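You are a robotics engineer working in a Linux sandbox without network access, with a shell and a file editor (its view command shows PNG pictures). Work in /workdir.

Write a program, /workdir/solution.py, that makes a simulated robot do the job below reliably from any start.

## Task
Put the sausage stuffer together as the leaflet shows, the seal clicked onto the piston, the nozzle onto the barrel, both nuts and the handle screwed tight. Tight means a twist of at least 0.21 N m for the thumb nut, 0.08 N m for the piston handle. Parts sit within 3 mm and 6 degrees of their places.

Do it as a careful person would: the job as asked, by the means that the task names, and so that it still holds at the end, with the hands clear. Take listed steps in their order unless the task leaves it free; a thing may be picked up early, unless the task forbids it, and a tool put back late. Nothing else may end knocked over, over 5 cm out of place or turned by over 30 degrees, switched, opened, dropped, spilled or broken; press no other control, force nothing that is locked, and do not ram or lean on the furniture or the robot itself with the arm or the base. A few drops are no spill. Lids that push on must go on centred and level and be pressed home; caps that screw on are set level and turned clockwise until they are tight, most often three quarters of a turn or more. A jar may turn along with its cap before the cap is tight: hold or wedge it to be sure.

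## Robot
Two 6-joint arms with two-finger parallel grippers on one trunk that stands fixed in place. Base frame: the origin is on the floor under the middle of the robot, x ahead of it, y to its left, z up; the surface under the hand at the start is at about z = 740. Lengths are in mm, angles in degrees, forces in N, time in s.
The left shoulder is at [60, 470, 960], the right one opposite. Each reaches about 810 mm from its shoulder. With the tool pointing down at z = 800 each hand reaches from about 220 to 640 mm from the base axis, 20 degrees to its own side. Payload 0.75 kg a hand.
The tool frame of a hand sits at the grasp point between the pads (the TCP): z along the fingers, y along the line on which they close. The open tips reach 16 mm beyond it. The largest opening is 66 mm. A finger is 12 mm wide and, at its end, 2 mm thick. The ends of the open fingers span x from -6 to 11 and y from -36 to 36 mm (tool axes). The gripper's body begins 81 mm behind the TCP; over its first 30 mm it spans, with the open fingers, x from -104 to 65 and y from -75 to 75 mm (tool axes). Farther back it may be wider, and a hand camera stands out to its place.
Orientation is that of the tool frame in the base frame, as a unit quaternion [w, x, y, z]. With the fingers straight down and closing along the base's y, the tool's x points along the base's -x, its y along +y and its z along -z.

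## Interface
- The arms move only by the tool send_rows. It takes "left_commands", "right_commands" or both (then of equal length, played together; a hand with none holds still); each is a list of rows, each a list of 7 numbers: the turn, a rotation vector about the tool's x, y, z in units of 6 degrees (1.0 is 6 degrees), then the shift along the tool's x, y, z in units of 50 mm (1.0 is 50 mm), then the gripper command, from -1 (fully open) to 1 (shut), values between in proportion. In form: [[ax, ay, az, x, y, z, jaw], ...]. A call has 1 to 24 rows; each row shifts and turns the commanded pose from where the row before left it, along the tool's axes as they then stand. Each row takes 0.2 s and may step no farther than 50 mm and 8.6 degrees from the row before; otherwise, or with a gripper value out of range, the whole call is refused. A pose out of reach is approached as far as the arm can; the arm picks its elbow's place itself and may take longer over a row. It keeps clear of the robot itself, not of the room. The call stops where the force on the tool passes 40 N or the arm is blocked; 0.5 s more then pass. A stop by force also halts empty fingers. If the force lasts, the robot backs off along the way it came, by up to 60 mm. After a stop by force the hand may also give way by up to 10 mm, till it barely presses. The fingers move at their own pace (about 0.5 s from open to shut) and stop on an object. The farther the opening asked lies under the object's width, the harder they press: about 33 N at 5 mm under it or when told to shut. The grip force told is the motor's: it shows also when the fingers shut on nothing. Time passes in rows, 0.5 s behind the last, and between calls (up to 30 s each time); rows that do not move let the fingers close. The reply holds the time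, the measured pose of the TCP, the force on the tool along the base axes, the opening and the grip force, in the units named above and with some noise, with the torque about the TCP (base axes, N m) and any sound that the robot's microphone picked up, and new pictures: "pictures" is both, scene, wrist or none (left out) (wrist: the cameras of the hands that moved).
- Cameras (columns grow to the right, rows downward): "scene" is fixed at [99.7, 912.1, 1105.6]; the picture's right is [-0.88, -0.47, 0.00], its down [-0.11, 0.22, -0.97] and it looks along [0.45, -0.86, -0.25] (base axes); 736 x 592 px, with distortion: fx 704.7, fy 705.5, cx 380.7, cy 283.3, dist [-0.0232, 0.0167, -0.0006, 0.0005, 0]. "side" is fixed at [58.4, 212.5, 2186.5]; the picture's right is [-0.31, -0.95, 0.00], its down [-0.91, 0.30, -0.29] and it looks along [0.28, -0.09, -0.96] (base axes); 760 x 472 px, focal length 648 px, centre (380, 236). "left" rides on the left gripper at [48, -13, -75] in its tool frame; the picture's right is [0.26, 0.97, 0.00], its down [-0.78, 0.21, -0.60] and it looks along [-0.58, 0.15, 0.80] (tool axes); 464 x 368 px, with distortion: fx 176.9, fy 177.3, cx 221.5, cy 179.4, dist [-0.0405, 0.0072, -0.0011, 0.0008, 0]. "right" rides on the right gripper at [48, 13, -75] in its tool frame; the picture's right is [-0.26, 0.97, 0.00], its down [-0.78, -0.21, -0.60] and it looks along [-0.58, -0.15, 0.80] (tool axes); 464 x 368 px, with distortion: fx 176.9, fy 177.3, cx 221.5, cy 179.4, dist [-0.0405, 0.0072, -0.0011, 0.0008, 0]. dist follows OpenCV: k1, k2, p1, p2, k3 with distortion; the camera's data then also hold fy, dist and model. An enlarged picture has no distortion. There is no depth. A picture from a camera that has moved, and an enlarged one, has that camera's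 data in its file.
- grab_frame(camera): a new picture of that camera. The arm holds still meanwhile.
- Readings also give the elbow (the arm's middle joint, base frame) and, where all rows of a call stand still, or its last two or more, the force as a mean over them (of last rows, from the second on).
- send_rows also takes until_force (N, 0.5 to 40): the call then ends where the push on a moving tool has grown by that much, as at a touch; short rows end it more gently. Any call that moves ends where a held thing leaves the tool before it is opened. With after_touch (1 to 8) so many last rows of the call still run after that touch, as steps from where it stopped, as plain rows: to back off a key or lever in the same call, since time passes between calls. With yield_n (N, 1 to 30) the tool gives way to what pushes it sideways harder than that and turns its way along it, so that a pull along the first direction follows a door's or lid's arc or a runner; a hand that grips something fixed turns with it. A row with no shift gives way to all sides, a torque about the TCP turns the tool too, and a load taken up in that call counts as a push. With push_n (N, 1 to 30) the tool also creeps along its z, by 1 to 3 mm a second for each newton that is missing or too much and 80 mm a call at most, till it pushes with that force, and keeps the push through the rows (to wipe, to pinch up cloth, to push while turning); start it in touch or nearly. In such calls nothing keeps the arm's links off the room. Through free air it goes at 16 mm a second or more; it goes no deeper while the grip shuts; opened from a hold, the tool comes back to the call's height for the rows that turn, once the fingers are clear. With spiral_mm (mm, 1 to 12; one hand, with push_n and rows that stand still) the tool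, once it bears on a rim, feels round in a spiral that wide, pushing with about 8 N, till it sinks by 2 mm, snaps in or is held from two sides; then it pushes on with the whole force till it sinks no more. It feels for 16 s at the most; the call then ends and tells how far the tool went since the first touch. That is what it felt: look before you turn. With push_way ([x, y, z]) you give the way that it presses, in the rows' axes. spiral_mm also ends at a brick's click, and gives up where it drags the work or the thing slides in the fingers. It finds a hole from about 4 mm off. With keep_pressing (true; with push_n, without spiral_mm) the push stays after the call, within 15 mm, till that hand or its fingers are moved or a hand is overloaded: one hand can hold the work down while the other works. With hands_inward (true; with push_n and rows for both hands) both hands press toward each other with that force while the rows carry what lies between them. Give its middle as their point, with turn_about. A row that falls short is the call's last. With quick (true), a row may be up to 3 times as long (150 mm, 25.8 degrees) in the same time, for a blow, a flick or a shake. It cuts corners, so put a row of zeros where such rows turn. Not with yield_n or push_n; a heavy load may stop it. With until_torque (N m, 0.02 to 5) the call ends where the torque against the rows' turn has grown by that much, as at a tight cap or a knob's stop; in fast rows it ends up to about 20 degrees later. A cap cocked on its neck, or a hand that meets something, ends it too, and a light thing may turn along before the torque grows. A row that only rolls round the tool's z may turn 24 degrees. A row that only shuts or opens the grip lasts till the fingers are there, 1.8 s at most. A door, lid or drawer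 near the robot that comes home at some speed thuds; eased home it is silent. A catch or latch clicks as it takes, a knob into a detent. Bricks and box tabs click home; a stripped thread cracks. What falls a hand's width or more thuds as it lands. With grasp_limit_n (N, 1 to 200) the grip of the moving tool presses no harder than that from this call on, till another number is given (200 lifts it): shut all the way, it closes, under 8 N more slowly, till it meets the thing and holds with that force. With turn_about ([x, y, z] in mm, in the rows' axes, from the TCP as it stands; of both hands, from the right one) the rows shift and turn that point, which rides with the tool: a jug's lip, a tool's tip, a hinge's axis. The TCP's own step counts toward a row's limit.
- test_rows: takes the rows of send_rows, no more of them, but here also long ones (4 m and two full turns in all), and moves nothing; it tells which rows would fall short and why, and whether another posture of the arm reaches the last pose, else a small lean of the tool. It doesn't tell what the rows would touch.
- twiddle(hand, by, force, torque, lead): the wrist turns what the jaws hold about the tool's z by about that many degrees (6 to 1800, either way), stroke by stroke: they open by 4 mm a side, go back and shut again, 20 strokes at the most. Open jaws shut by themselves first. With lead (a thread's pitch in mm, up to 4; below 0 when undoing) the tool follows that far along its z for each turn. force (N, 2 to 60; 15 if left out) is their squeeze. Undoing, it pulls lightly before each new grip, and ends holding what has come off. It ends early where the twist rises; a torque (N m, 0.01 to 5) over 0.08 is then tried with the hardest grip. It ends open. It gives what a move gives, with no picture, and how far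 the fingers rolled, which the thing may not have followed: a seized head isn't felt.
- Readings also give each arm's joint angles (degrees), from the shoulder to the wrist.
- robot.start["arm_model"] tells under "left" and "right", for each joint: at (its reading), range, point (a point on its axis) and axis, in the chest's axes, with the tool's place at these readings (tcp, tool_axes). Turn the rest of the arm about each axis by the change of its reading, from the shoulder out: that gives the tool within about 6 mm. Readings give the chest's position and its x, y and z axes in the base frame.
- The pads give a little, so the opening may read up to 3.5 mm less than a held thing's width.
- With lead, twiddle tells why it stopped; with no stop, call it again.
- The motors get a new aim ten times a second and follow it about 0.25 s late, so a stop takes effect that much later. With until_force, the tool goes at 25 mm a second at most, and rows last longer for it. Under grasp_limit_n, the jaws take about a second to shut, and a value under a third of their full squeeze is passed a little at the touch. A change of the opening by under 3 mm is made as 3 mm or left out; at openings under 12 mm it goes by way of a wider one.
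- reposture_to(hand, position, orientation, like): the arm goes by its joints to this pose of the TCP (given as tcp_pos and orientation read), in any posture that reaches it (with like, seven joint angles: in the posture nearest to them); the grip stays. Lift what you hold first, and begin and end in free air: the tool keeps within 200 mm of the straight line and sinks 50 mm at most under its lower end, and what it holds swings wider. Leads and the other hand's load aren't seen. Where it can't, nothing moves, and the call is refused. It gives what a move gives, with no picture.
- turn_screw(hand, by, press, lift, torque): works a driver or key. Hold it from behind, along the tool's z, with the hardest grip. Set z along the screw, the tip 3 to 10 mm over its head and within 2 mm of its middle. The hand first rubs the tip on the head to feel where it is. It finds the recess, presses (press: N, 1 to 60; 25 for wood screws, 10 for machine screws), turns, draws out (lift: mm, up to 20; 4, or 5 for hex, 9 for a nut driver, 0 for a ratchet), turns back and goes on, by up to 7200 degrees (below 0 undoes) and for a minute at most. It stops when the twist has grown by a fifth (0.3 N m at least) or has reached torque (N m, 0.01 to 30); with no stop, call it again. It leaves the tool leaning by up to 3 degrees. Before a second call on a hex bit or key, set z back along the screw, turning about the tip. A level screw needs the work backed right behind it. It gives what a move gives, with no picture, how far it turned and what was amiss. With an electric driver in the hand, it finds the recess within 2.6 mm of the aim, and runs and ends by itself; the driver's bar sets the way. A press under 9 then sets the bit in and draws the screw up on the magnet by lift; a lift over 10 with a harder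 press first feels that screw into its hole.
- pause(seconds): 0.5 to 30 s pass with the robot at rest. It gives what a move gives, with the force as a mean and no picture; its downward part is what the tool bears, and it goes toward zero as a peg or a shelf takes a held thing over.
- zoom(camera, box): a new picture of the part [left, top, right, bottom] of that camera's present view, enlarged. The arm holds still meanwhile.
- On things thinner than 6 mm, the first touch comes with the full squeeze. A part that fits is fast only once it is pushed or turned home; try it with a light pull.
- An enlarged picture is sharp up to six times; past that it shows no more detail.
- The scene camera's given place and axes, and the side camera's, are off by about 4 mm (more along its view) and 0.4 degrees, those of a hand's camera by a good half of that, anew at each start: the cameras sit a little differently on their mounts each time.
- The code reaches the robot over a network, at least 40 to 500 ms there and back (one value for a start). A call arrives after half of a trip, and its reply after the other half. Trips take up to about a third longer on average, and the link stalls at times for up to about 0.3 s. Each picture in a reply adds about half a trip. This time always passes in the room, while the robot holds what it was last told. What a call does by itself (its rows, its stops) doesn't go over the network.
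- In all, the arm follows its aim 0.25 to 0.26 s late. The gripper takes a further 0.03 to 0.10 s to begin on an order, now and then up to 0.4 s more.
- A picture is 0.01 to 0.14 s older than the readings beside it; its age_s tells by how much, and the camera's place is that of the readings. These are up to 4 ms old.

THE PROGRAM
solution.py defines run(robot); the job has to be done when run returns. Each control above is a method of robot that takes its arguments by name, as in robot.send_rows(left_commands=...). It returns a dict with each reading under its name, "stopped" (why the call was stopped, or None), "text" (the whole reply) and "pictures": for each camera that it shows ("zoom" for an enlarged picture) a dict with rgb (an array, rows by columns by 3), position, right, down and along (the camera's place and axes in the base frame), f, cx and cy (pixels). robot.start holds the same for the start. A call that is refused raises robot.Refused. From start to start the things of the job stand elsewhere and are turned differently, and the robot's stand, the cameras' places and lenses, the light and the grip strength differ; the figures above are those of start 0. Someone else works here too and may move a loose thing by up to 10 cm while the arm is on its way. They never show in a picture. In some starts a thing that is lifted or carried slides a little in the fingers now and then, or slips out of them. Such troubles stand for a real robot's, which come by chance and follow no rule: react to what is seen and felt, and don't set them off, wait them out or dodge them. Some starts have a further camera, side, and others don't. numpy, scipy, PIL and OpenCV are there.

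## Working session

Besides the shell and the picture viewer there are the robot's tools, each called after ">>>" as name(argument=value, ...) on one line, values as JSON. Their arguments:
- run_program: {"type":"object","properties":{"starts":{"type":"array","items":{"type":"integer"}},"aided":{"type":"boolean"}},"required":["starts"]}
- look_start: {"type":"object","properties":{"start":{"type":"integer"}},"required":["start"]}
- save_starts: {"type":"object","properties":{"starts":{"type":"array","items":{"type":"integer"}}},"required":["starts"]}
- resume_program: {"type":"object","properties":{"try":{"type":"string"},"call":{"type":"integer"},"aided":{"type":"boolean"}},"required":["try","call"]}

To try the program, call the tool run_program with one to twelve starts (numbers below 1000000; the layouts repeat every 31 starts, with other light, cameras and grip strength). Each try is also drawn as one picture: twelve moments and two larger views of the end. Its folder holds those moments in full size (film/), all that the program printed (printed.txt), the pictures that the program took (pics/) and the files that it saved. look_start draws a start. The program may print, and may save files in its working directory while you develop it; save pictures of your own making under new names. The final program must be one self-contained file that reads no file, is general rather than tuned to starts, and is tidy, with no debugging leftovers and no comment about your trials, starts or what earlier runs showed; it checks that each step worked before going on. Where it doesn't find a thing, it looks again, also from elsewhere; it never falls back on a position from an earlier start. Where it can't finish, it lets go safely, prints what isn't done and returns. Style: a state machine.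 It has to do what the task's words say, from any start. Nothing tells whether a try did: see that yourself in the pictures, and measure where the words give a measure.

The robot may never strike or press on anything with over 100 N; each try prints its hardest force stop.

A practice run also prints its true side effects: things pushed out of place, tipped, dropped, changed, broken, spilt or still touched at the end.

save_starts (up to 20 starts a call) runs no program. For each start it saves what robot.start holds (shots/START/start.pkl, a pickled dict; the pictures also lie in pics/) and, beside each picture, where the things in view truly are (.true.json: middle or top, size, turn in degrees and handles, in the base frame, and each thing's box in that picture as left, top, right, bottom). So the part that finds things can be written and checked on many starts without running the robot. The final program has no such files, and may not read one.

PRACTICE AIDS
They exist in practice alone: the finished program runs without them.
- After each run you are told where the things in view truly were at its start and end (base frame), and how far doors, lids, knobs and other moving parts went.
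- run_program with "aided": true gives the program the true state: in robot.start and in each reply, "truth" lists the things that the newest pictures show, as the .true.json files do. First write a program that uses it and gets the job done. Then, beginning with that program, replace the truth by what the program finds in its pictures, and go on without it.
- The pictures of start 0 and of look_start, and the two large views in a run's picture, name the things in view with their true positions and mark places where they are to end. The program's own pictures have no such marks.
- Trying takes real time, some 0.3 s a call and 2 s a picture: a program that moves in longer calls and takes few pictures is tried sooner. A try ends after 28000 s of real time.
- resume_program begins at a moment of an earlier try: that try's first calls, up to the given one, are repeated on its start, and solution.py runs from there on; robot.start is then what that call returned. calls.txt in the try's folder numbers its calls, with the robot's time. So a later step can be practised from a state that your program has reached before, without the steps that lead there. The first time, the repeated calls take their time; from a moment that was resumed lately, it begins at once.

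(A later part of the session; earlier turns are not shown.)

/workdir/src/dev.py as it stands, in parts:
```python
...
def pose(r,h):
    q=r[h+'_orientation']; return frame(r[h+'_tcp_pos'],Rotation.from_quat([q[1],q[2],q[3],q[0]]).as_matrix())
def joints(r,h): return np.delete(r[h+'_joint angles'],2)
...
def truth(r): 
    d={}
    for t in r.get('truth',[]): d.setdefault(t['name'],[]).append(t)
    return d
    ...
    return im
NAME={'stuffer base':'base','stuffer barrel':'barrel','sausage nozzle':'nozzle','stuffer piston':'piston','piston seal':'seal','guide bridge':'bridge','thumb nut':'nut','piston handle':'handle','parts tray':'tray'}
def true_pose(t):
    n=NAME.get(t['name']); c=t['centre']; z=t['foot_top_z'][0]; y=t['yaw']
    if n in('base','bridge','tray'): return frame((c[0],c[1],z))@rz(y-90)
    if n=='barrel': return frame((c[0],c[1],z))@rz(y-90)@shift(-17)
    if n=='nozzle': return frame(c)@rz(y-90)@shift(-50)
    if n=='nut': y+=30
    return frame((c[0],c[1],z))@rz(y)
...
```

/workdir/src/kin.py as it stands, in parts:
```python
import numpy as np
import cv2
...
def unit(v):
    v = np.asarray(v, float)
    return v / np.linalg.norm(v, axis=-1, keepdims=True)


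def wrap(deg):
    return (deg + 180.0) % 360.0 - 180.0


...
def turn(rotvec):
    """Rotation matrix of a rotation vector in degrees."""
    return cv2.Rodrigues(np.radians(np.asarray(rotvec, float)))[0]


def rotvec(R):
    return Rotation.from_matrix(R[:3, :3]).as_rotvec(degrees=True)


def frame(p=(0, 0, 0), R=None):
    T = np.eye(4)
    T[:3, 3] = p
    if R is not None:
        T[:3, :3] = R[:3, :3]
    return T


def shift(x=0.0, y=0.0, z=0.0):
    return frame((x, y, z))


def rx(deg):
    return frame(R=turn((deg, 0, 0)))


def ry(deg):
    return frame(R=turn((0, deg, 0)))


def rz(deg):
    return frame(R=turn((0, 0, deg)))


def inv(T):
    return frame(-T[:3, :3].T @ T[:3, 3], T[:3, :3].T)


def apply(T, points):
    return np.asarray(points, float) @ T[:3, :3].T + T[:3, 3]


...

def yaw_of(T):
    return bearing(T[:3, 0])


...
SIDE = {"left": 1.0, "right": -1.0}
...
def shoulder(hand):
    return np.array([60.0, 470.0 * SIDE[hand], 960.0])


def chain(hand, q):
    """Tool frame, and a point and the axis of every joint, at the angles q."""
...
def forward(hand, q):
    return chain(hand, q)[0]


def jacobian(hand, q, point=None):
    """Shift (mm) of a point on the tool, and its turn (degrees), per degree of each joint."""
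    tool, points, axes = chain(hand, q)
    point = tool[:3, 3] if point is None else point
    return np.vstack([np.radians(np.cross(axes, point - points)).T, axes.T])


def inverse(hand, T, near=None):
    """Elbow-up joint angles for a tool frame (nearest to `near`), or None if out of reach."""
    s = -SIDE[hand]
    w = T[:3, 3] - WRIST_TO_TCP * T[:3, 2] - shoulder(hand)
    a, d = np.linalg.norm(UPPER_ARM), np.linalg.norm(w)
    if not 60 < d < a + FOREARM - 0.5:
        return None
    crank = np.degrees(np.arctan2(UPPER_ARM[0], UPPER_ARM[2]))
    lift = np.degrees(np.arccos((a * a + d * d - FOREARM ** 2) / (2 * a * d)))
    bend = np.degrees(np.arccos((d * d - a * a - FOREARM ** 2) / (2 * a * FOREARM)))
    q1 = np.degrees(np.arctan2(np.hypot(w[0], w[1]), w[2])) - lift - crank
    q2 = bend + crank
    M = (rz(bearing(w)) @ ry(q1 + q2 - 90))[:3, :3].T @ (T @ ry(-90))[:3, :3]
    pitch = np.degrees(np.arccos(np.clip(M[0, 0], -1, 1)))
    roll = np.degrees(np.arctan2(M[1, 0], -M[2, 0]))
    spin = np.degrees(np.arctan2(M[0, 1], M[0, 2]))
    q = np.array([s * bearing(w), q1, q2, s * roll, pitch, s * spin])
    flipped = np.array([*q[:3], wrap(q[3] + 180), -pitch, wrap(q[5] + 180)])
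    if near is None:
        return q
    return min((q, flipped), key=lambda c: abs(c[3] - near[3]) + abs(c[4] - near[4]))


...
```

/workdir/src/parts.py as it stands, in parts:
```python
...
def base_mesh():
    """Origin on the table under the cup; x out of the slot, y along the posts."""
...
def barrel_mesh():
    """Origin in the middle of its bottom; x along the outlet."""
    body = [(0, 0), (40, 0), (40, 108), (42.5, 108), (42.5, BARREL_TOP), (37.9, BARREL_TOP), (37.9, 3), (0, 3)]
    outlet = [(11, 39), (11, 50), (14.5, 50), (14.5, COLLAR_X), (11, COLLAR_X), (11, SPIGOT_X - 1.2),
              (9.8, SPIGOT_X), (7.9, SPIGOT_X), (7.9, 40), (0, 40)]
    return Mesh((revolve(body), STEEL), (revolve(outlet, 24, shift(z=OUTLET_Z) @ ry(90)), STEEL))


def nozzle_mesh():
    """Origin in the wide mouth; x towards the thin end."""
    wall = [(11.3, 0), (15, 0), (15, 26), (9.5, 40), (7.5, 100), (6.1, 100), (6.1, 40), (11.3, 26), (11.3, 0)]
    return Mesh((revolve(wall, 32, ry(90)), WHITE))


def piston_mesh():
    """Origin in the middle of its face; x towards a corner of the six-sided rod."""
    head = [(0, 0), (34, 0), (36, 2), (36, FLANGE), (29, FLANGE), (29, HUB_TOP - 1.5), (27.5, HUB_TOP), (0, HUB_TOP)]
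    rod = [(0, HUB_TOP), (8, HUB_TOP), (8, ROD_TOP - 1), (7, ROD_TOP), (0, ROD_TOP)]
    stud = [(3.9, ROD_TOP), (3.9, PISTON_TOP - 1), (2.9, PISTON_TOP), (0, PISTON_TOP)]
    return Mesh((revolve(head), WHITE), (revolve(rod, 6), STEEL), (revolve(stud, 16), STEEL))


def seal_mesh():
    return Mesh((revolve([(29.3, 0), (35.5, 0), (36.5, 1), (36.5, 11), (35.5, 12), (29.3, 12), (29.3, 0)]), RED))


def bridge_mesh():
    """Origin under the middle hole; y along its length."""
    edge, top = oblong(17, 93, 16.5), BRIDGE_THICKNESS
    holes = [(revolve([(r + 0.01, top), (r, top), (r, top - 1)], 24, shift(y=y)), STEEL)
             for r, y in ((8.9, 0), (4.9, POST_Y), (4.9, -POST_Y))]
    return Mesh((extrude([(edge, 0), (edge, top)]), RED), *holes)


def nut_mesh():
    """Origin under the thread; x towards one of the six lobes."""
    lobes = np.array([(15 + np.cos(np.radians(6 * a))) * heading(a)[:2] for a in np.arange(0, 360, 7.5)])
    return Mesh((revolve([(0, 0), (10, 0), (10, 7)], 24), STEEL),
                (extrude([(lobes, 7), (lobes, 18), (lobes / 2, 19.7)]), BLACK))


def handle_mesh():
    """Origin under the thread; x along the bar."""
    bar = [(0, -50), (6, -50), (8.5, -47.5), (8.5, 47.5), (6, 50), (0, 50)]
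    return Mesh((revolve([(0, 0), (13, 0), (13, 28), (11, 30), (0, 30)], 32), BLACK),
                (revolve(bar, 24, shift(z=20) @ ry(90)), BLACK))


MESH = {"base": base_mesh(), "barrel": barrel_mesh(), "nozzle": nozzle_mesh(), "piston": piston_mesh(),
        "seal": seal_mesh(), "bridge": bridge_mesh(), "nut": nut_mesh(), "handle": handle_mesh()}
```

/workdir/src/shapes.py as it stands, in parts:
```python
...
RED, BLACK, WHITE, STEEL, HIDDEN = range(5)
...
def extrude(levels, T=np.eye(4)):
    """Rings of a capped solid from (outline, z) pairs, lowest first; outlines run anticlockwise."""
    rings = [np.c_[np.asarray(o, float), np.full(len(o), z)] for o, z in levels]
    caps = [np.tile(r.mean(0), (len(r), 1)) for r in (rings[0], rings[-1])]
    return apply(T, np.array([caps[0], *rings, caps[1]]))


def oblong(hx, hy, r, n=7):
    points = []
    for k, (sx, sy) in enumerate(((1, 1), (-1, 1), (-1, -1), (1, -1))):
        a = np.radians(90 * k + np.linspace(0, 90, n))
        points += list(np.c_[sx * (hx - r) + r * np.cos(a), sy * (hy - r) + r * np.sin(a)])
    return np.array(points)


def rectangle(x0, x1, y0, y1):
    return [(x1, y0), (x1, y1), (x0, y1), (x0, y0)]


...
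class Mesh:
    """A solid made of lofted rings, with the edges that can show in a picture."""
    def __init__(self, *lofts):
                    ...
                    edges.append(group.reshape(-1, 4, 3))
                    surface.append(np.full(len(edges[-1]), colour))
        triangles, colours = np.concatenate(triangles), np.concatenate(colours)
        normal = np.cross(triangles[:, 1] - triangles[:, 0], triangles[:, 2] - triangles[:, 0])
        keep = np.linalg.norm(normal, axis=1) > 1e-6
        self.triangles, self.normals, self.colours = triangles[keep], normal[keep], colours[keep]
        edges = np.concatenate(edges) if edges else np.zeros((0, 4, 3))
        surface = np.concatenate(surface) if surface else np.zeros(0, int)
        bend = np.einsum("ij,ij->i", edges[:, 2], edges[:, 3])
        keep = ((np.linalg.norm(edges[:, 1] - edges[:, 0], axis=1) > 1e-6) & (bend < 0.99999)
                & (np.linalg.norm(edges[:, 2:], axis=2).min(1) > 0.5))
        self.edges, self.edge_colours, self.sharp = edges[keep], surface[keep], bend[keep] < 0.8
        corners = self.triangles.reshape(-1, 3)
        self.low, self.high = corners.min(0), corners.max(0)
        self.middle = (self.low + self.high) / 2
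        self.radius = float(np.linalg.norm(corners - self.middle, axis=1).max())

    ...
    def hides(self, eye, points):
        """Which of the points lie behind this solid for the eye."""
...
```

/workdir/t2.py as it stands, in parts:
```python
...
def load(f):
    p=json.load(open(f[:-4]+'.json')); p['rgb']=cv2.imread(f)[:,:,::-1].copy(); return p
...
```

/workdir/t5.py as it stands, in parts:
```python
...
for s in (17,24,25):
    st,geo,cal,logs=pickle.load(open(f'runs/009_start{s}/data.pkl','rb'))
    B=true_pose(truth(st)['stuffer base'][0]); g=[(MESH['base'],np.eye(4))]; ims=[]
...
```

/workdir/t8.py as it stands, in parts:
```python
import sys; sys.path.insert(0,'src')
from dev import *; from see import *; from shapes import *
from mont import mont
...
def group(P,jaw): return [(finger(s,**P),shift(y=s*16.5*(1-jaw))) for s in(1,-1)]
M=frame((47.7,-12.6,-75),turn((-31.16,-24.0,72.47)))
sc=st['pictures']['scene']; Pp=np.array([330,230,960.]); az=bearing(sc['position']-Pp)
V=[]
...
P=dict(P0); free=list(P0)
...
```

View /workdir/v/a.png

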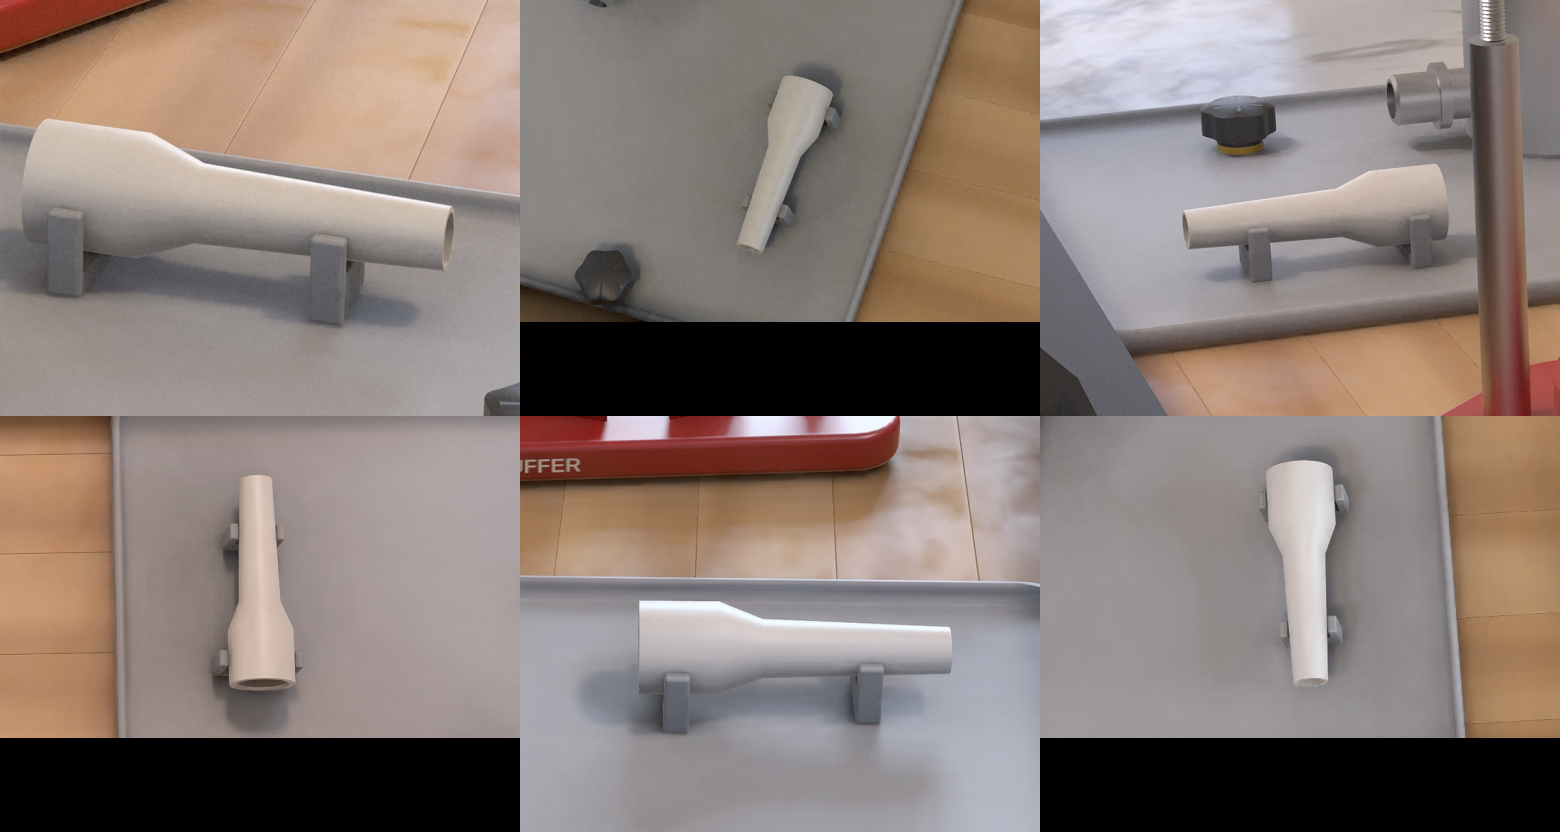

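```bash
cd /workdir; cp src/see.py src/see0.py; sed -i 's/from see import/from see0 import/' t4.py t5.py t6.py t8.py; python3 - <<'E'
s=open('src/kin.py').read()
s=s.replace('''def yaw_of(T):''','''def twist(d):
    """Frame of a small shift (mm) and turn (degrees)."""
    return frame(d[:3], turn(d[3:]))


def untwist(T):
    return np.r_[T[:3, 3], rotvec(T)]


def carry(L):
    """Matrix that takes a small twist of a frame to that of the frame L fixed in it."""
    Rt, A = L[:3, :3].T, np.zeros((6, 6))
    A[:3, :3] = A[3:, 3:] = Rt
    A[:3, 3:] = Rt @ np.radians(cross(np.eye(3), L[:3, 3])).T
    return A


def about(point, R):
    """The rotation R about a point."""
    return frame(point) @ frame(R=R) @ frame(-np.asarray(point, float))


def swing(a, b):
    """The smallest rotation that takes the direction a to b."""
    axis = cross(unit(a), unit(b))
    sine = np.linalg.norm(axis)
    return turn(axis / max(sine, 1e-9) * np.degrees(np.arctan2(sine, unit(a) @ unit(b))))


def yaw_of(T):''')
s=s.replace('''def wrap(deg):''','''def cross(a, b):
    return a[..., [1, 2, 0]] * b[..., [2, 0, 1]] - a[..., [2, 0, 1]] * b[..., [1, 2, 0]]


def wrap(deg):''')
s=s.replace('''    return Rotation.from_matrix(R[:3, :3]).as_rotvec(degrees=True)
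''','''    v = np.array([R[2, 1] - R[1, 2], R[0, 2] - R[2, 0], R[1, 0] - R[0, 1]]) / 2
    sine, cosine = np.linalg.norm(v), (np.trace(R[:3, :3]) - 1) / 2
    if cosine < -0.99:
        return Rotation.from_matrix(R[:3, :3]).as_rotvec(degrees=True)
    return v * np.degrees(np.arctan2(sine, cosine) / max(sine, 1e-12))
''')
a=s.index('def rx(deg)'); b=s.index('def inv(T)')
s=s[:a]+'''def rx(deg):
    c, s = math.cos(math.radians(deg)), math.sin(math.radians(deg))
    return np.array([[1, 0, 0, 0], [0, c, -s, 0], [0, s, c, 0], [0, 0, 0, 1.0]])


def ry(deg):
    c, s = math.cos(math.radians(deg)), math.sin(math.radians(deg))
    return np.array([[c, 0, s, 0], [0, 1, 0, 0], [-s, 0, c, 0], [0, 0, 0, 1.0]])


def rz(deg):
    c, s = math.cos(math.radians(deg)), math.sin(math.radians(deg))
    return np.array([[c, -s, 0, 0], [s, c, 0, 0], [0, 0, 1, 0], [0, 0, 0, 1.0]])


'''+s[b:]
s=s.replace("import numpy as np","import math\nimport numpy as np").replace("np.cross(axes, point","cross(axes, point")
s=s.replace('''    return min((q, flipped), key=lambda c: abs(c[3] - near[3]) + abs(c[4] - near[4]))''','''    return min((q, flipped(q)), key=lambda c: abs(c[3] - near[3]) + abs(c[4] - near[4]))


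def flipped(q):
    """The other wrist posture with the same tool frame."""
    return np.array([*q[:3], wrap(q[3] + 180), -q[4], wrap(q[5] + 180)])''')
s=s.replace('''    flipped = np.array([*q[:3], wrap(q[3] + 180), -pitch, wrap(q[5] + 180)])\n''','')
open('src/kin.py','w').write(s)
E
cat >> src/parts.py <<'E'
E
python3 - <<'E'
s=open('/workdir/src/parts.py').read()
a=s.index('MESH = {')
s=s[:a]+'''def tray_mesh():
    levels = [(0.5, 0), (0, 8), (1.5, 10), (3.5, 10), (5, 4)]
    return Mesh((extrude([(oblong(160 - d, 140 - d, 20 - d), z) for d, z in levels]), STEEL))


# Sections of a finger: z, least and greatest x, inner and outer y.
FINGER = np.array([(-76, -20.5, 20.5, 8.5, 27.5), (-57, -20.5, 20.5, 7.5, 27.5), (-55, -24.8, 24.9, 7.3, 27.5),
                   (-50, -28, 28.2, 7.2, 27.3), (-46.8, -27.3, 26.4, 6.65, 26.5), (-36.2, -23.1, 17.6, 5.5, 24.9),
                   (-28, -19.7, 16.2, 4.6, 21.8), (16, -1.7, 8.4, -0.3, 1.36)])
TIP_X, TIP_Z, WIDEST = 3.3, 16.0, 66.0


def finger_mesh(side):
    def loft(sections):
        return extrude([(rectangle(x0, x1, *sorted((side * y0, side * y1))), z) for z, x0, x1, y0, y1 in sections])
    return Mesh((loft(FINGER[:-2]), HIDDEN), (loft(FINGER[-3:]), STEEL))


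MESH = {"base": base_mesh(), "barrel": barrel_mesh(), "nozzle": nozzle_mesh(), "piston": piston_mesh(),
        "seal": seal_mesh(), "bridge": bridge_mesh(), "nut": nut_mesh(), "handle": handle_mesh(),
        "tray": tray_mesh()}
FINGER_MESH = {side: finger_mesh(side) for side in (1, -1)}


def kind_of(name):
    return name.split()[-1]


def fingers(opening):
    return [(FINGER_MESH[side], shift(y=side * opening / 2)) for side in (1, -1)]
'''
open('/workdir/src/parts.py','w').write(s)
E
cat > src/see.py <<'E'
from parts import *

# ------------------------------------------------------------ edge fitting

RANDOM = np.random.default_rng(0)
EDGE_NOISE = 0.05


def camera_frame(data):
    axes = np.array([data["right"], data["down"], data["along"]], float).T
    return frame(data["position"], Rotation.from_matrix(axes).as_matrix())


def smooth(image, sigma):
    return cv2.GaussianBlur(image, (0, 0), sigma)


class Picture:
    """An enlarged (and so undistorted) picture with its lens."""

    def __init__(self, data):
        self.f, self.centre = float(data["f"]), np.array([data["cx"], data["cy"]], float)
        self.rgb = np.asarray(data["rgb"])[:, :, :3]
        self.size = np.array(self.rgb.shape[1::-1])
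        self.stated = camera_frame(data)
        self.tones = smooth(np.sqrt(self.rgb.astype(np.float32) + 8), 0.7)
        self.fields = {}

    def pixel(self, points):
        return self.centre + self.f * points[..., :2] / np.maximum(points[..., 2:], 1e-3)

    def ray(self, pixels):
        xy = (np.asarray(pixels, float) - self.centre) / self.f
        return np.concatenate([xy, np.ones_like(xy[..., :1])], -1)

    def sample(self, uv):
        uv = uv.astype(np.float32)
        return cv2.remap(self.tones, uv[..., 0], uv[..., 1], cv2.INTER_LINEAR, borderMode=cv2.BORDER_REPLICATE)

    def field(self, level):
        """Three complex edge maps, blurred by 2**level: any edge (at twice its angle), redness, lightness."""
        if level not in self.fields:
            if level == 0:
                tones = smooth(self.tones, 0.7)
                g = (cv2.Sobel(tones, cv2.CV_32F, 1, 0) + 1j * cv2.Sobel(tones, cv2.CV_32F, 0, 1)) / 8
                red, light = g[..., 0] - g[..., 1], g.mean(2)
                maps = [(g ** 2).mean(2) / (1.3 * smooth((abs(g) ** 2).mean(2), 1.3) + 0.06 ** 2),
                        red / np.sqrt(1.3 * smooth(abs(red) ** 2, 1.3) + 0.25 ** 2),
                        light / np.sqrt(1.3 * smooth(abs(light) ** 2, 1.3) + 0.25 ** 2)]
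            else:
                sigma = 1.2 * math.sqrt(3) * 2 ** (level - 1)
                maps = [2 * (smooth(m.real, sigma) + 1j * smooth(m.imag, sigma)) for m in self.field(level - 1)]
            maps = np.array(maps, np.complex64)
            maps[:, [0, -1]] = maps[:, :, [0, -1]] = 0
            self.fields[level] = maps
        return self.fields[level]


class Outline:
    """The visible edge points of a group of meshes, at the pose T before the camera."""

    def __init__(self, picture, group, T, screens=(), spacing=4.0, margin=-3):
        self.picture = picture
        found = []
        for mesh, local in group:
            points, tangents, outward, colours, contour = mesh.outline(inv(T @ local)[:3, 3], spacing / picture.f)
            R = local[:3, :3].T
            found.append((apply(local, points), tangents @ R, outward @ R, colours, contour))
        points, tangents, outward, colours, contour = (np.concatenate(c) for c in zip(*found))
        lifted = apply(T, points + 0.5 * outward)
        uv = picture.pixel(lifted)
        keep = (lifted[:, 2] > 15) & (uv > -margin).all(1) & (uv < picture.size - 1 + margin).all(1)
        for mesh, at in [(m, T @ local) for m, local in group] + list(screens):
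            back = inv(at)
            keep[keep] = ~mesh.hides(back[:3, 3], apply(back, lifted[keep]))
        self.points, self.tangents, self.outward = points[keep], tangents[keep], outward[keep]
        self.colours, self.contour = colours[keep], contour[keep]

    def __len__(self):
        return len(self.points)

    def project(self, T):
        """Pixels, outward normals, and the shift along them for a twist of the group."""
        X = apply(T, self.points)
        f, uv = self.picture.f, self.picture.pixel(X)
        xy, depth = X[:, :2] / X[:, 2:], X[:, 2:]
        along, out = (v[:, :2] - xy * v[:, 2:] for v in (self.tangents @ T[:3, :3].T, self.outward @ T[:3, :3].T))
        normals = unit(along[:, ::-1] * [1, -1] + 1e-12)
        normals *= np.where(np.einsum("ij,ij->i", normals, out) < 0, -1, 1)[:, None]
        g = (np.c_[normals, -np.einsum("ij,ij->i", normals, xy)] * f / depth) @ T[:3, :3]
        return uv, normals, np.c_[g, np.radians(cross(self.points, g))]

    def scores(self, T, poses, level):
        """How well the picture's edges agree with the outline at each of many poses near T."""
        normals = self.project(T)[1] @ [1, 1j]
        signed = np.flatnonzero(self.contour & (self.colours != STEEL))
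        index = np.r_[np.arange(len(self)), signed]
        layer = np.r_[np.zeros(len(self), int), np.where(self.colours[signed] == RED, 1, 2)]
        weight = np.r_[normals ** 2, np.where(self.colours[signed] == BLACK, 1, -1) * normals[signed]]
        X = poses[:, :3].astype(np.float32) @ np.r_[self.points[index].T, [np.ones(len(index))]].astype(np.float32)
        scale = np.float32(self.picture.f) / np.maximum(X[:, 2], 10)
        (width, height), centre = self.picture.size, (self.picture.centre + 0.5).astype(np.float32)
        u = np.clip(X[:, 0] * scale + centre[0], 0, width - 1).astype(np.int32)
        v = np.clip(X[:, 1] * scale + centre[1], 0, height - 1).astype(np.int32)
        seen = self.picture.field(level).ravel()[(layer * height + v) * width + u]
        return (seen @ weight.conj().astype(np.complex64)).real / len(index)

    def match(self, T, sigma):
        """For each point the offset of the likeliest edge of the right kind, its weight, and the Jacobian."""
        uv, normals, J = self.project(T)
        reach = np.ceil(2.5 * sigma + 1)
        offsets = np.arange(-reach - 0.5, reach + 0.6, 0.5)
        line = uv[:, None] + offsets[:, None] * normals[:, None]
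        side = normals[:, None, ::-1] * [1.2, -1.2]
        tones = sum(self.picture.sample(line + k * side) for k in (-1, 0, 1)) / 3
        slope = tones[:, 2:] - tones[:, :-2]
        strength = np.sqrt((slope ** 2).mean(2))
        light, redness = slope.mean(2), slope[..., 0] - slope[..., 1]
        for colour, fits in ((RED, redness < 0), (BLACK, light > 0), (WHITE, light < 0)):
            mine = (self.contour & (self.colours == colour))[:, None]
            strength = np.where(mine & ~fits, 0.3 * strength, strength)
        offsets, mid, before, after = offsets[2:-2], strength[:, 1:-1], strength[:, :-2], strength[:, 2:]
        clear = np.clip(mid - EDGE_NOISE, 0, None)
        score = clear / (clear + 0.25) * np.exp(-0.5 * (offsets / (sigma + 0.5)) ** 2)
        k = np.argmax(score * ((mid >= before) & (mid > after)), 1)
        i = np.arange(len(k))
        m, b, a, c = mid[i, k], before[i, k], after[i, k], clear[i, k]
        offset = offsets[k] + 0.25 * np.clip((a - b) / np.maximum(2 * m - a - b, 1e-6), -1, 1)
        return offset, (c / (c + 0.12)) * ((m >= b) & (m > a)), J


def twists(d):
    poses = np.tile(np.eye(4), (len(d), 1, 1))
    poses[:, :3, :3] = Rotation.from_rotvec(d[:, 3:], degrees=True).as_matrix()
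    poses[:, :3, 3] = d[:, :3]
    return poses


def search(picture, group, T0, covariance, screens=()):
    """The pose within the given uncertainty at which the outline agrees best with the picture."""
    outline = Outline(picture, group, T0, screens, spacing=4.0)
    if len(outline) > 200:
        outline = Outline(picture, group, T0, screens, spacing=len(outline) / 45)
    if len(outline) < 12:
        return T0
    J = outline.project(T0)[2]
    prior, pixels = np.linalg.inv(covariance), J.T @ J / len(J)
    spread = math.sqrt(np.trace(pixels @ covariance))
    if spread < 0.8:
        return T0
    d = RANDOM.multivariate_normal(np.zeros(6), 1.7 * covariance, int(np.clip(300 * spread, 500, 4000)))
    top = int(np.clip(np.log2(spread / 2), 0, 3))
    for level in [*range(top, 0, -1), min(top, 1), 0, 0]:
        score = outline.scores(T0, T0 @ twists(d), level) - 0.004 * np.einsum("ij,jk,ik->i", d, prior, d)
        best = d[np.argsort(-score)[:30]]
        jitter = np.linalg.inv(pixels / (0.7 * 2 ** level) ** 2 + 4 * prior)
        d = np.r_[best, np.repeat(best, 16, 0) + RANDOM.multivariate_normal(np.zeros(6), jitter, 16 * len(best))]
    return T0 @ twist(best[0])


class Fit:
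    """The pose before the camera that fits a group of meshes to a picture's edges, given a prior."""

    def __init__(self, picture, group, T0, covariance, screens=(), start=None):
        prior = np.linalg.inv(covariance)
        T = search(picture, group, T0, covariance, screens) if start is None else start
        self.information, self.gradient, self.score, self.count = np.zeros((6, 6)), np.zeros(6), 0.0, 0
        for step, sigma in enumerate((1.5, 1.2, 1.0, 0.7, 0.5, 0.5)):
            if step % 3 == 0:
                outline = Outline(picture, group, T, screens)
            if len(outline) < 12:
                break
            offset, weight, J = outline.match(T, sigma)
            known, d = untwist(inv(T0) @ T), np.zeros(6)
            for _ in range(4):
                w = weight / (1 + ((offset - J @ d) / (1.2 * sigma)) ** 2) ** 2 / (2.5 * sigma) ** 2
                H, g = J.T @ (w[:, None] * J), J.T @ (w * offset)
                d = np.linalg.solve(H + prior, g - prior @ known)
            T = T @ twist(d)
            self.information, self.gradient = H, g - H @ d
        else:
            self.score, self.count = float(outline.scores(T, T[None], 0)[0]), len(outline)
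        self.pose = T
        known = untwist(inv(T0) @ T)
        self.surprise = math.sqrt(known @ prior @ known)
E
cat > src/world.py <<'E'
from see import *

# ------------------------------------------------------------- world model

CAMERA_MOUNT = {"left": frame((47.7, -12.6, -75), turn((-31.16, -24.0, 72.47))),
                "right": frame((47.7, 12.6, -75), turn((-25.66, -33.4, 100.8)))}
MID_POSTURE = np.array([40.0, 20.0, 85.0, 0.0, 70.0, 0.0])
DRIFT = np.array([0.04, 0.04, 0.06, 0.1, 0.1, 0.1])
# An arm's errors: joint offsets, their slopes, their local drift, the shoulder's pose, two link lengths.
OFFSET, SLOPE, LOCAL, ROOT, LINKS = slice(0, 6), slice(6, 12), slice(12, 18), slice(18, 24), slice(24, 26)
ARM_SIGMA = np.r_[1.2, 1, 1, 3.5, 2.5, 2.5, 0.3, 0.4, 0.4, 0.3, 0.3, 0.1, DRIFT, 4, 4, 3, 0.6, 0.6, 0.01, 1.5, 1.5]
EXACT = (0.01,) * 6


class World:
    """A Kalman filter over a tree of frames: the arms' errors, the cameras and the parts."""

    def __init__(self):
        self.P = np.diag(np.tile(ARM_SIGMA, 2) ** 2)
        self.errors = {hand: np.zeros(len(ARM_SIGMA)) for hand in SIDE}
        self.slots = {hand + " wrist": slice(k * len(ARM_SIGMA), (k + 1) * len(ARM_SIGMA))
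                      for k, hand in enumerate(SIDE)}
        self.joints, self.openings = {}, {}
        self.parents, self.locals, self.parts = {}, {}, []
        for hand in SIDE:
            self.put(hand, np.eye(4), (0.4, 0.4, 0.7, 0.1, 0.1, 0.1), hand + " wrist")
            self.put(hand + " camera", CAMERA_MOUNT[hand], (2, 2, 4, 0.25, 0.25, 0.25), hand + " wrist")

    def put(self, name, local, sigmas, parent=None):
        """Set a frame anew, with the uncertainty `sigmas` in its own axes."""
        if name not in self.slots:
            self.slots[name] = slice(len(self.P), len(self.P) + 6)
            self.P = np.pad(self.P, (0, 6))
        if kind_of(name) in MESH and name not in self.parts:
            self.parts.append(name)
        self.parents[name], self.locals[name] = parent, local
        self.P[self.slots[name]] = self.P[:, self.slots[name]] = 0
        self.loosen(name, sigmas)

    def loosen(self, name, sigmas, pivot=np.eye(4)):
        """A frame may have moved by `sigmas`, about the frame `pivot` fixed in it."""
        A = carry(inv(pivot))
        self.P[self.slots[name], self.slots[name]] += A @ np.diag(np.square(sigmas)) @ A.T

    def attach(self, name, parent):
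        """From now on the frame moves with another one (None: with the table)."""
        self.locals[name], J = self.relative(name, parent)
        self.parents[name] = parent
        F = np.eye(len(self.P))
        F[self.slots[name]] = J
        self.P = F @ self.P @ F.T

    def move_joints(self, hand, q):
        if hand in self.joints:
            keep = math.exp(-0.5 * np.linalg.norm((q - self.joints[hand]) * [1, 1, 1, 0.5, 0.5, 0.3]) / 20)
            k = self.slots[hand + " wrist"].start + np.arange(LOCAL.start, LOCAL.stop)
            self.errors[hand][LOCAL] *= keep
            self.P[k] *= keep
            self.P[:, k] *= keep
            self.P[k, k] += (1 - keep ** 2) * DRIFT ** 2
        self.joints[hand] = q

    def wrist(self, hand, q, with_jacobian=False):
        """Where the tool frame truly is when the joints read q."""
        e, spread = self.errors[hand], (q - MID_POSTURE) / 60
        tool, points, axes = chain(hand, q + e[OFFSET] + e[SLOPE] * spread + e[LOCAL])
        links, root = unit(np.diff(points[1:4], axis=0)), frame(shoulder(hand))
        T = root @ twist(e[ROOT]) @ inv(root) @ frame(e[LINKS] @ links) @ tool
        if not with_jacobian:
            return T
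        Rt = tool[:3, :3].T
        joints = np.vstack([Rt @ np.radians(cross(axes, tool[:3, 3] - points)).T, Rt @ axes.T])
        return T, np.c_[joints, joints * spread, joints, carry(inv(root) @ tool), np.r_[Rt @ links.T, np.zeros((3, 2))]]

    def tool(self, hand, q):
        return self.wrist(hand, q) @ self.locals[hand]

    def solve(self, hand, T, near):
        """The joint readings near `near` at which the fingers truly have the pose T, or None."""
        q = near
        for _ in range(3):
            q = inverse(hand, T @ inv(self.tool(hand, q)) @ forward(hand, q), q)
            if q is None:
                break
        return q

    def pose(self, name):
        if name is None:
            return np.eye(4)
        if name.endswith("wrist"):
            return self.wrist(name.split()[0], self.joints[name.split()[0]])
        return self.pose(self.parents[name]) @ self.locals[name]

    def locate(self, name):
        """A frame's pose, and its twist for a change of the state."""
        J = np.zeros((6, len(self.P)))
        if name is None:
            return np.eye(4), J
        if name.endswith("wrist"):
            T, J[:, self.slots[name]] = self.wrist(name.split()[0], self.joints[name.split()[0]], True)
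            return T, J
        T, J = self.locate(self.parents[name])
        J = carry(self.locals[name]) @ J
        J[:, self.slots[name]] += np.eye(6)
        return T @ self.locals[name], J

    def relative(self, name, other):
        (T, J), (S, K) = self.locate(name), self.locate(other)
        L = inv(S) @ T
        return L, J - carry(L) @ K

    def doubt(self, name, other=None, pivot=np.eye(4)):
        """The uncertainty of one frame (at `pivot`) against another."""
        J = carry(pivot) @ self.relative(name, other)[1]
        return np.sqrt(np.diag(J @ self.P @ J.T))

    def nudge(self, dx):
        for name, slot in self.slots.items():
            if name.endswith("wrist"):
                self.errors[name.split()[0]] += dx[slot]
            else:
                self.locals[name] = self.locals[name] @ twist(dx[slot])

    def update(self, name, other, measured, information, gradient=np.zeros(6), noise=np.zeros((6, 6))):
        """Take in a measured pose of one frame in another."""
        applied = np.zeros(len(self.P))
        for _ in range(3):
            T, J = self.relative(name, other)
            gain = self.P @ J.T @ np.linalg.inv(np.eye(6) + information @ (J @ self.P @ J.T + noise))
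            dx = gain @ (information @ (untwist(inv(T) @ measured) + J @ applied) + gradient)
            self.nudge(dx - applied)
            applied = dx
        self.P = self.P - gain @ information @ J @ self.P
        self.P = (self.P + self.P.T) / 2

    def rests(self, name, height, other=None, sigmas=(0.2, 0.15)):
        """Take in that a part stands level, with its origin at that height in another frame."""
        T = self.relative(name, other)[0]
        level = frame((T[0, 3], T[1, 3], height)) @ rz(yaw_of(T))
        self.update(name, other, level, np.diag([0, 0, sigmas[0] ** -2, sigmas[1] ** -2, sigmas[1] ** -2, 0]))

    def rides_on(self, name, carrier):
        return name is not None and (name == carrier or self.rides_on(self.parents.get(name), carrier))

    def meshes(self, name):
        return fingers(self.openings[name]) if name in SIDE else [(MESH[kind_of(name)], np.eye(4))]

    def screens(self, camera, without):
        """Everything that may hide something, in the camera's frame."""
        back = inv(self.pose(camera))
        return [(mesh, back @ self.pose(name) @ local) for name in self.parts + list(SIDE)
                if name != without and kind_of(name) != "tray" for mesh, local in self.meshes(name)]

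    def expect(self, name, camera):
        """A thing's expected pose before a camera, its uncertainty, and the part of that due to the picture."""
        T, J = self.relative(name, camera)
        ray = T[:3, :3].T @ T[:3, 3]
        noise = np.diag(np.square([0.12, 0.12, 0.12, 0.1, 0.1, 0.1]))
        noise[:3, :3] += np.outer(ray, ray) * 0.003 ** 2
        return T, J @ self.P @ J.T + noise, noise

    def fit(self, picture, camera, name, start=None):
        T, covariance, _ = self.expect(name, camera)
        return Fit(picture, self.meshes(name), T, covariance, self.screens(camera, name), start)

    def accept(self, camera, name, fit):
        self.update(name, camera, fit.pose, fit.information, fit.gradient, self.expect(name, camera)[2])
E
cat > t10.py <<'E'
import sys; sys.path.insert(0,'src')
from dev import *; from world import *
for s in (17,24,25):
    st,geo,cal,logs=pickle.load(open(f'runs/009_start{s}/data.pkl','rb'))
    W=World(); B=true_pose(truth(st)['stuffer base'][0]); W.put('base',B,(3,3,.1,.1,.1,1))
    for h in SIDE: W.move_joints(h,joints(st,h)); W.openings[h]=66
    t=time.time()
    for h,r,p in cal:
        p=Picture(p); T=p.stated@inv(CAMERA_MOUNT[h]); T[:3,3]=r[h+'_tcp_pos']
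        W.move_joints(h,inverse(h,T,joints(r,h))); T0=W.relative('base',h+' camera')[0]
        f=W.fit(p,h+' camera','base'); 
        if s==24: print(h,'%.2f %d %.1f'%(f.score,f.count,f.surprise),untwist(inv(T0)@f.pose))
        elif f.score<.3 or f.surprise>3: print(h,'%.2f %d %.1f'%(f.score,f.count,f.surprise))
        if f.score>.25: W.accept(h+' camera','base',f)
    print(s,time.time()-t,[W.errors[h][:6] for h in SIDE],W.doubt('left','base'))
E
python3 t10.py
```

```text
17 1.249297857284546 [array([-0.34, -0.4 ,  0.47,  1.68, -0.92, -3.69]), array([ 0.92,  0.01, -0.27, -3.92,  1.81, -0.9 ])] [0.62 0.68 1.57 0.15 0.14 0.29]
left 0.77 341 0.5 [ 9.78 -1.63  1.02 -0.12 -0.65 -0.4 ]
left 0.82 380 1.2 [-4.36  1.23 -0.47 -0.06  0.14 -0.12]
left 0.78 351 1.8 [ 2.91  5.46  1.37  0.25 -0.21 -0.16]
left 0.81 399 1.2 [-1.55  1.42  1.5   0.24  0.07  0.09]
left 0.80 342 0.5 [ 0.26 -0.06 -0.03 -0.06 -0.07  0.02]
left 0.78 279 0.6 [ 0.29  0.27 -0.61 -0.06 -0.06 -0.04]
left 0.93 352 1.7 [ 1.18 -0.06  1.99  0.26 -0.18 -0.12]
left 0.87 323 0.6 [-0.02 -0.42 -0.55 -0.08 -0.04 -0.04]
left 0.87 427 0.9 [ 0.37 -0.39  0.77 -0.06 -0.12 -0.1 ]
left 0.89 352 0.9 [ 0.43 -0.44  0.34  0.01 -0.06 -0.09]
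left 0.90 408 0.7 [ 0.46 -0.34  0.46 -0.03 -0.06  0.02]
left 0.87 439 0.6 [-0.06 -0.3   0.48  0.03 -0.02  0.04]
left 0.88 327 0.9 [-0.35  0.28  0.89  0.09 -0.01  0.02]
left 0.81 363 0.8 [-0.5  -0.2  -1.06 -0.1   0.1   0.04]
left 0.85 396 0.5 [-0.33 -0.29 -0.18 -0.06  0.03  0.  ]
left 0.79 347 0.2 [-0.22 -0.05  0.13  0.01  0.01  0.03]
right 0.94 411 3.2 [-4.08 24.99 -5.32  7.06  0.05  2.08]
right 0.83 310 0.5 [-1.02 -0.45  1.24  0.11  0.02 -0.04]
right 0.81 307 1.1 [ 0.42 -0.35 -2.82  0.14 -0.17 -0.11]
right 0.85 388 1.1 [ 1.42  1.91 -0.77 -0.06  0.04 -0.13]
right 0.88 430 1.0 [ 0.05 -0.44 -1.07 -0.01  0.02 -0.02]
right 0.87 380 0.3 [-0.32  0.09  0.03  0.01  0.03 -0.  ]
right 0.85 347 0.8 [ 0.7   0.41 -0.27  0.07 -0.05  0.03]
right 0.86 349 0.3 [-0.04  0.26 -0.1   0.02 -0.02  0.  ]
right 0.90 372 0.6 [ 0.41 -0.09  0.15 -0.03  0.   -0.06]
right 0.88 395 1.0 [ 0.23 -0.51  0.29  0.08  0.06 -0.02]
right 0.86 382 0.7 [-0.1  -0.47 -0.69 -0.04  0.02  0.03]
right 0.93 361 1.0 [-0.22  0.65  0.66  0.14  0.1  -0.02]
right 0.76 415 0.4 [ 0.05 -0.18 -0.27 -0.02  0.02 -0.  ]
right 0.95 307 1.4 [-1.38 -0.1   0.48  0.01  0.15  0.04]
right 0.93 405 0.9 [ 0.36 -0.21  0.04  0.08  0.   -0.01]
right 0.95 312 0.3 [ 0.19  0.03 -0.29  0.01 -0.02  0.  ]
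24 1.2341108322143555 [array([ 0.06,  0.62,  0.09,  0.18, -1.42,  0.55]), array([-1.92, -0.51,  0.06,  6.69, -1.27,  0.02])] [0.61 0.63 1.49 0.14 0.14 0.3 ]
25 1.225066900253296 [array([-0.  ,  0.28,  0.06, -0.9 ,  0.85,  0.78]), array([ 0.66, -0.16, -0.16, -0.53, -1.17,  1.59])] [0.56 0.58 1.43 0.14 0.14 0.3 ]
```

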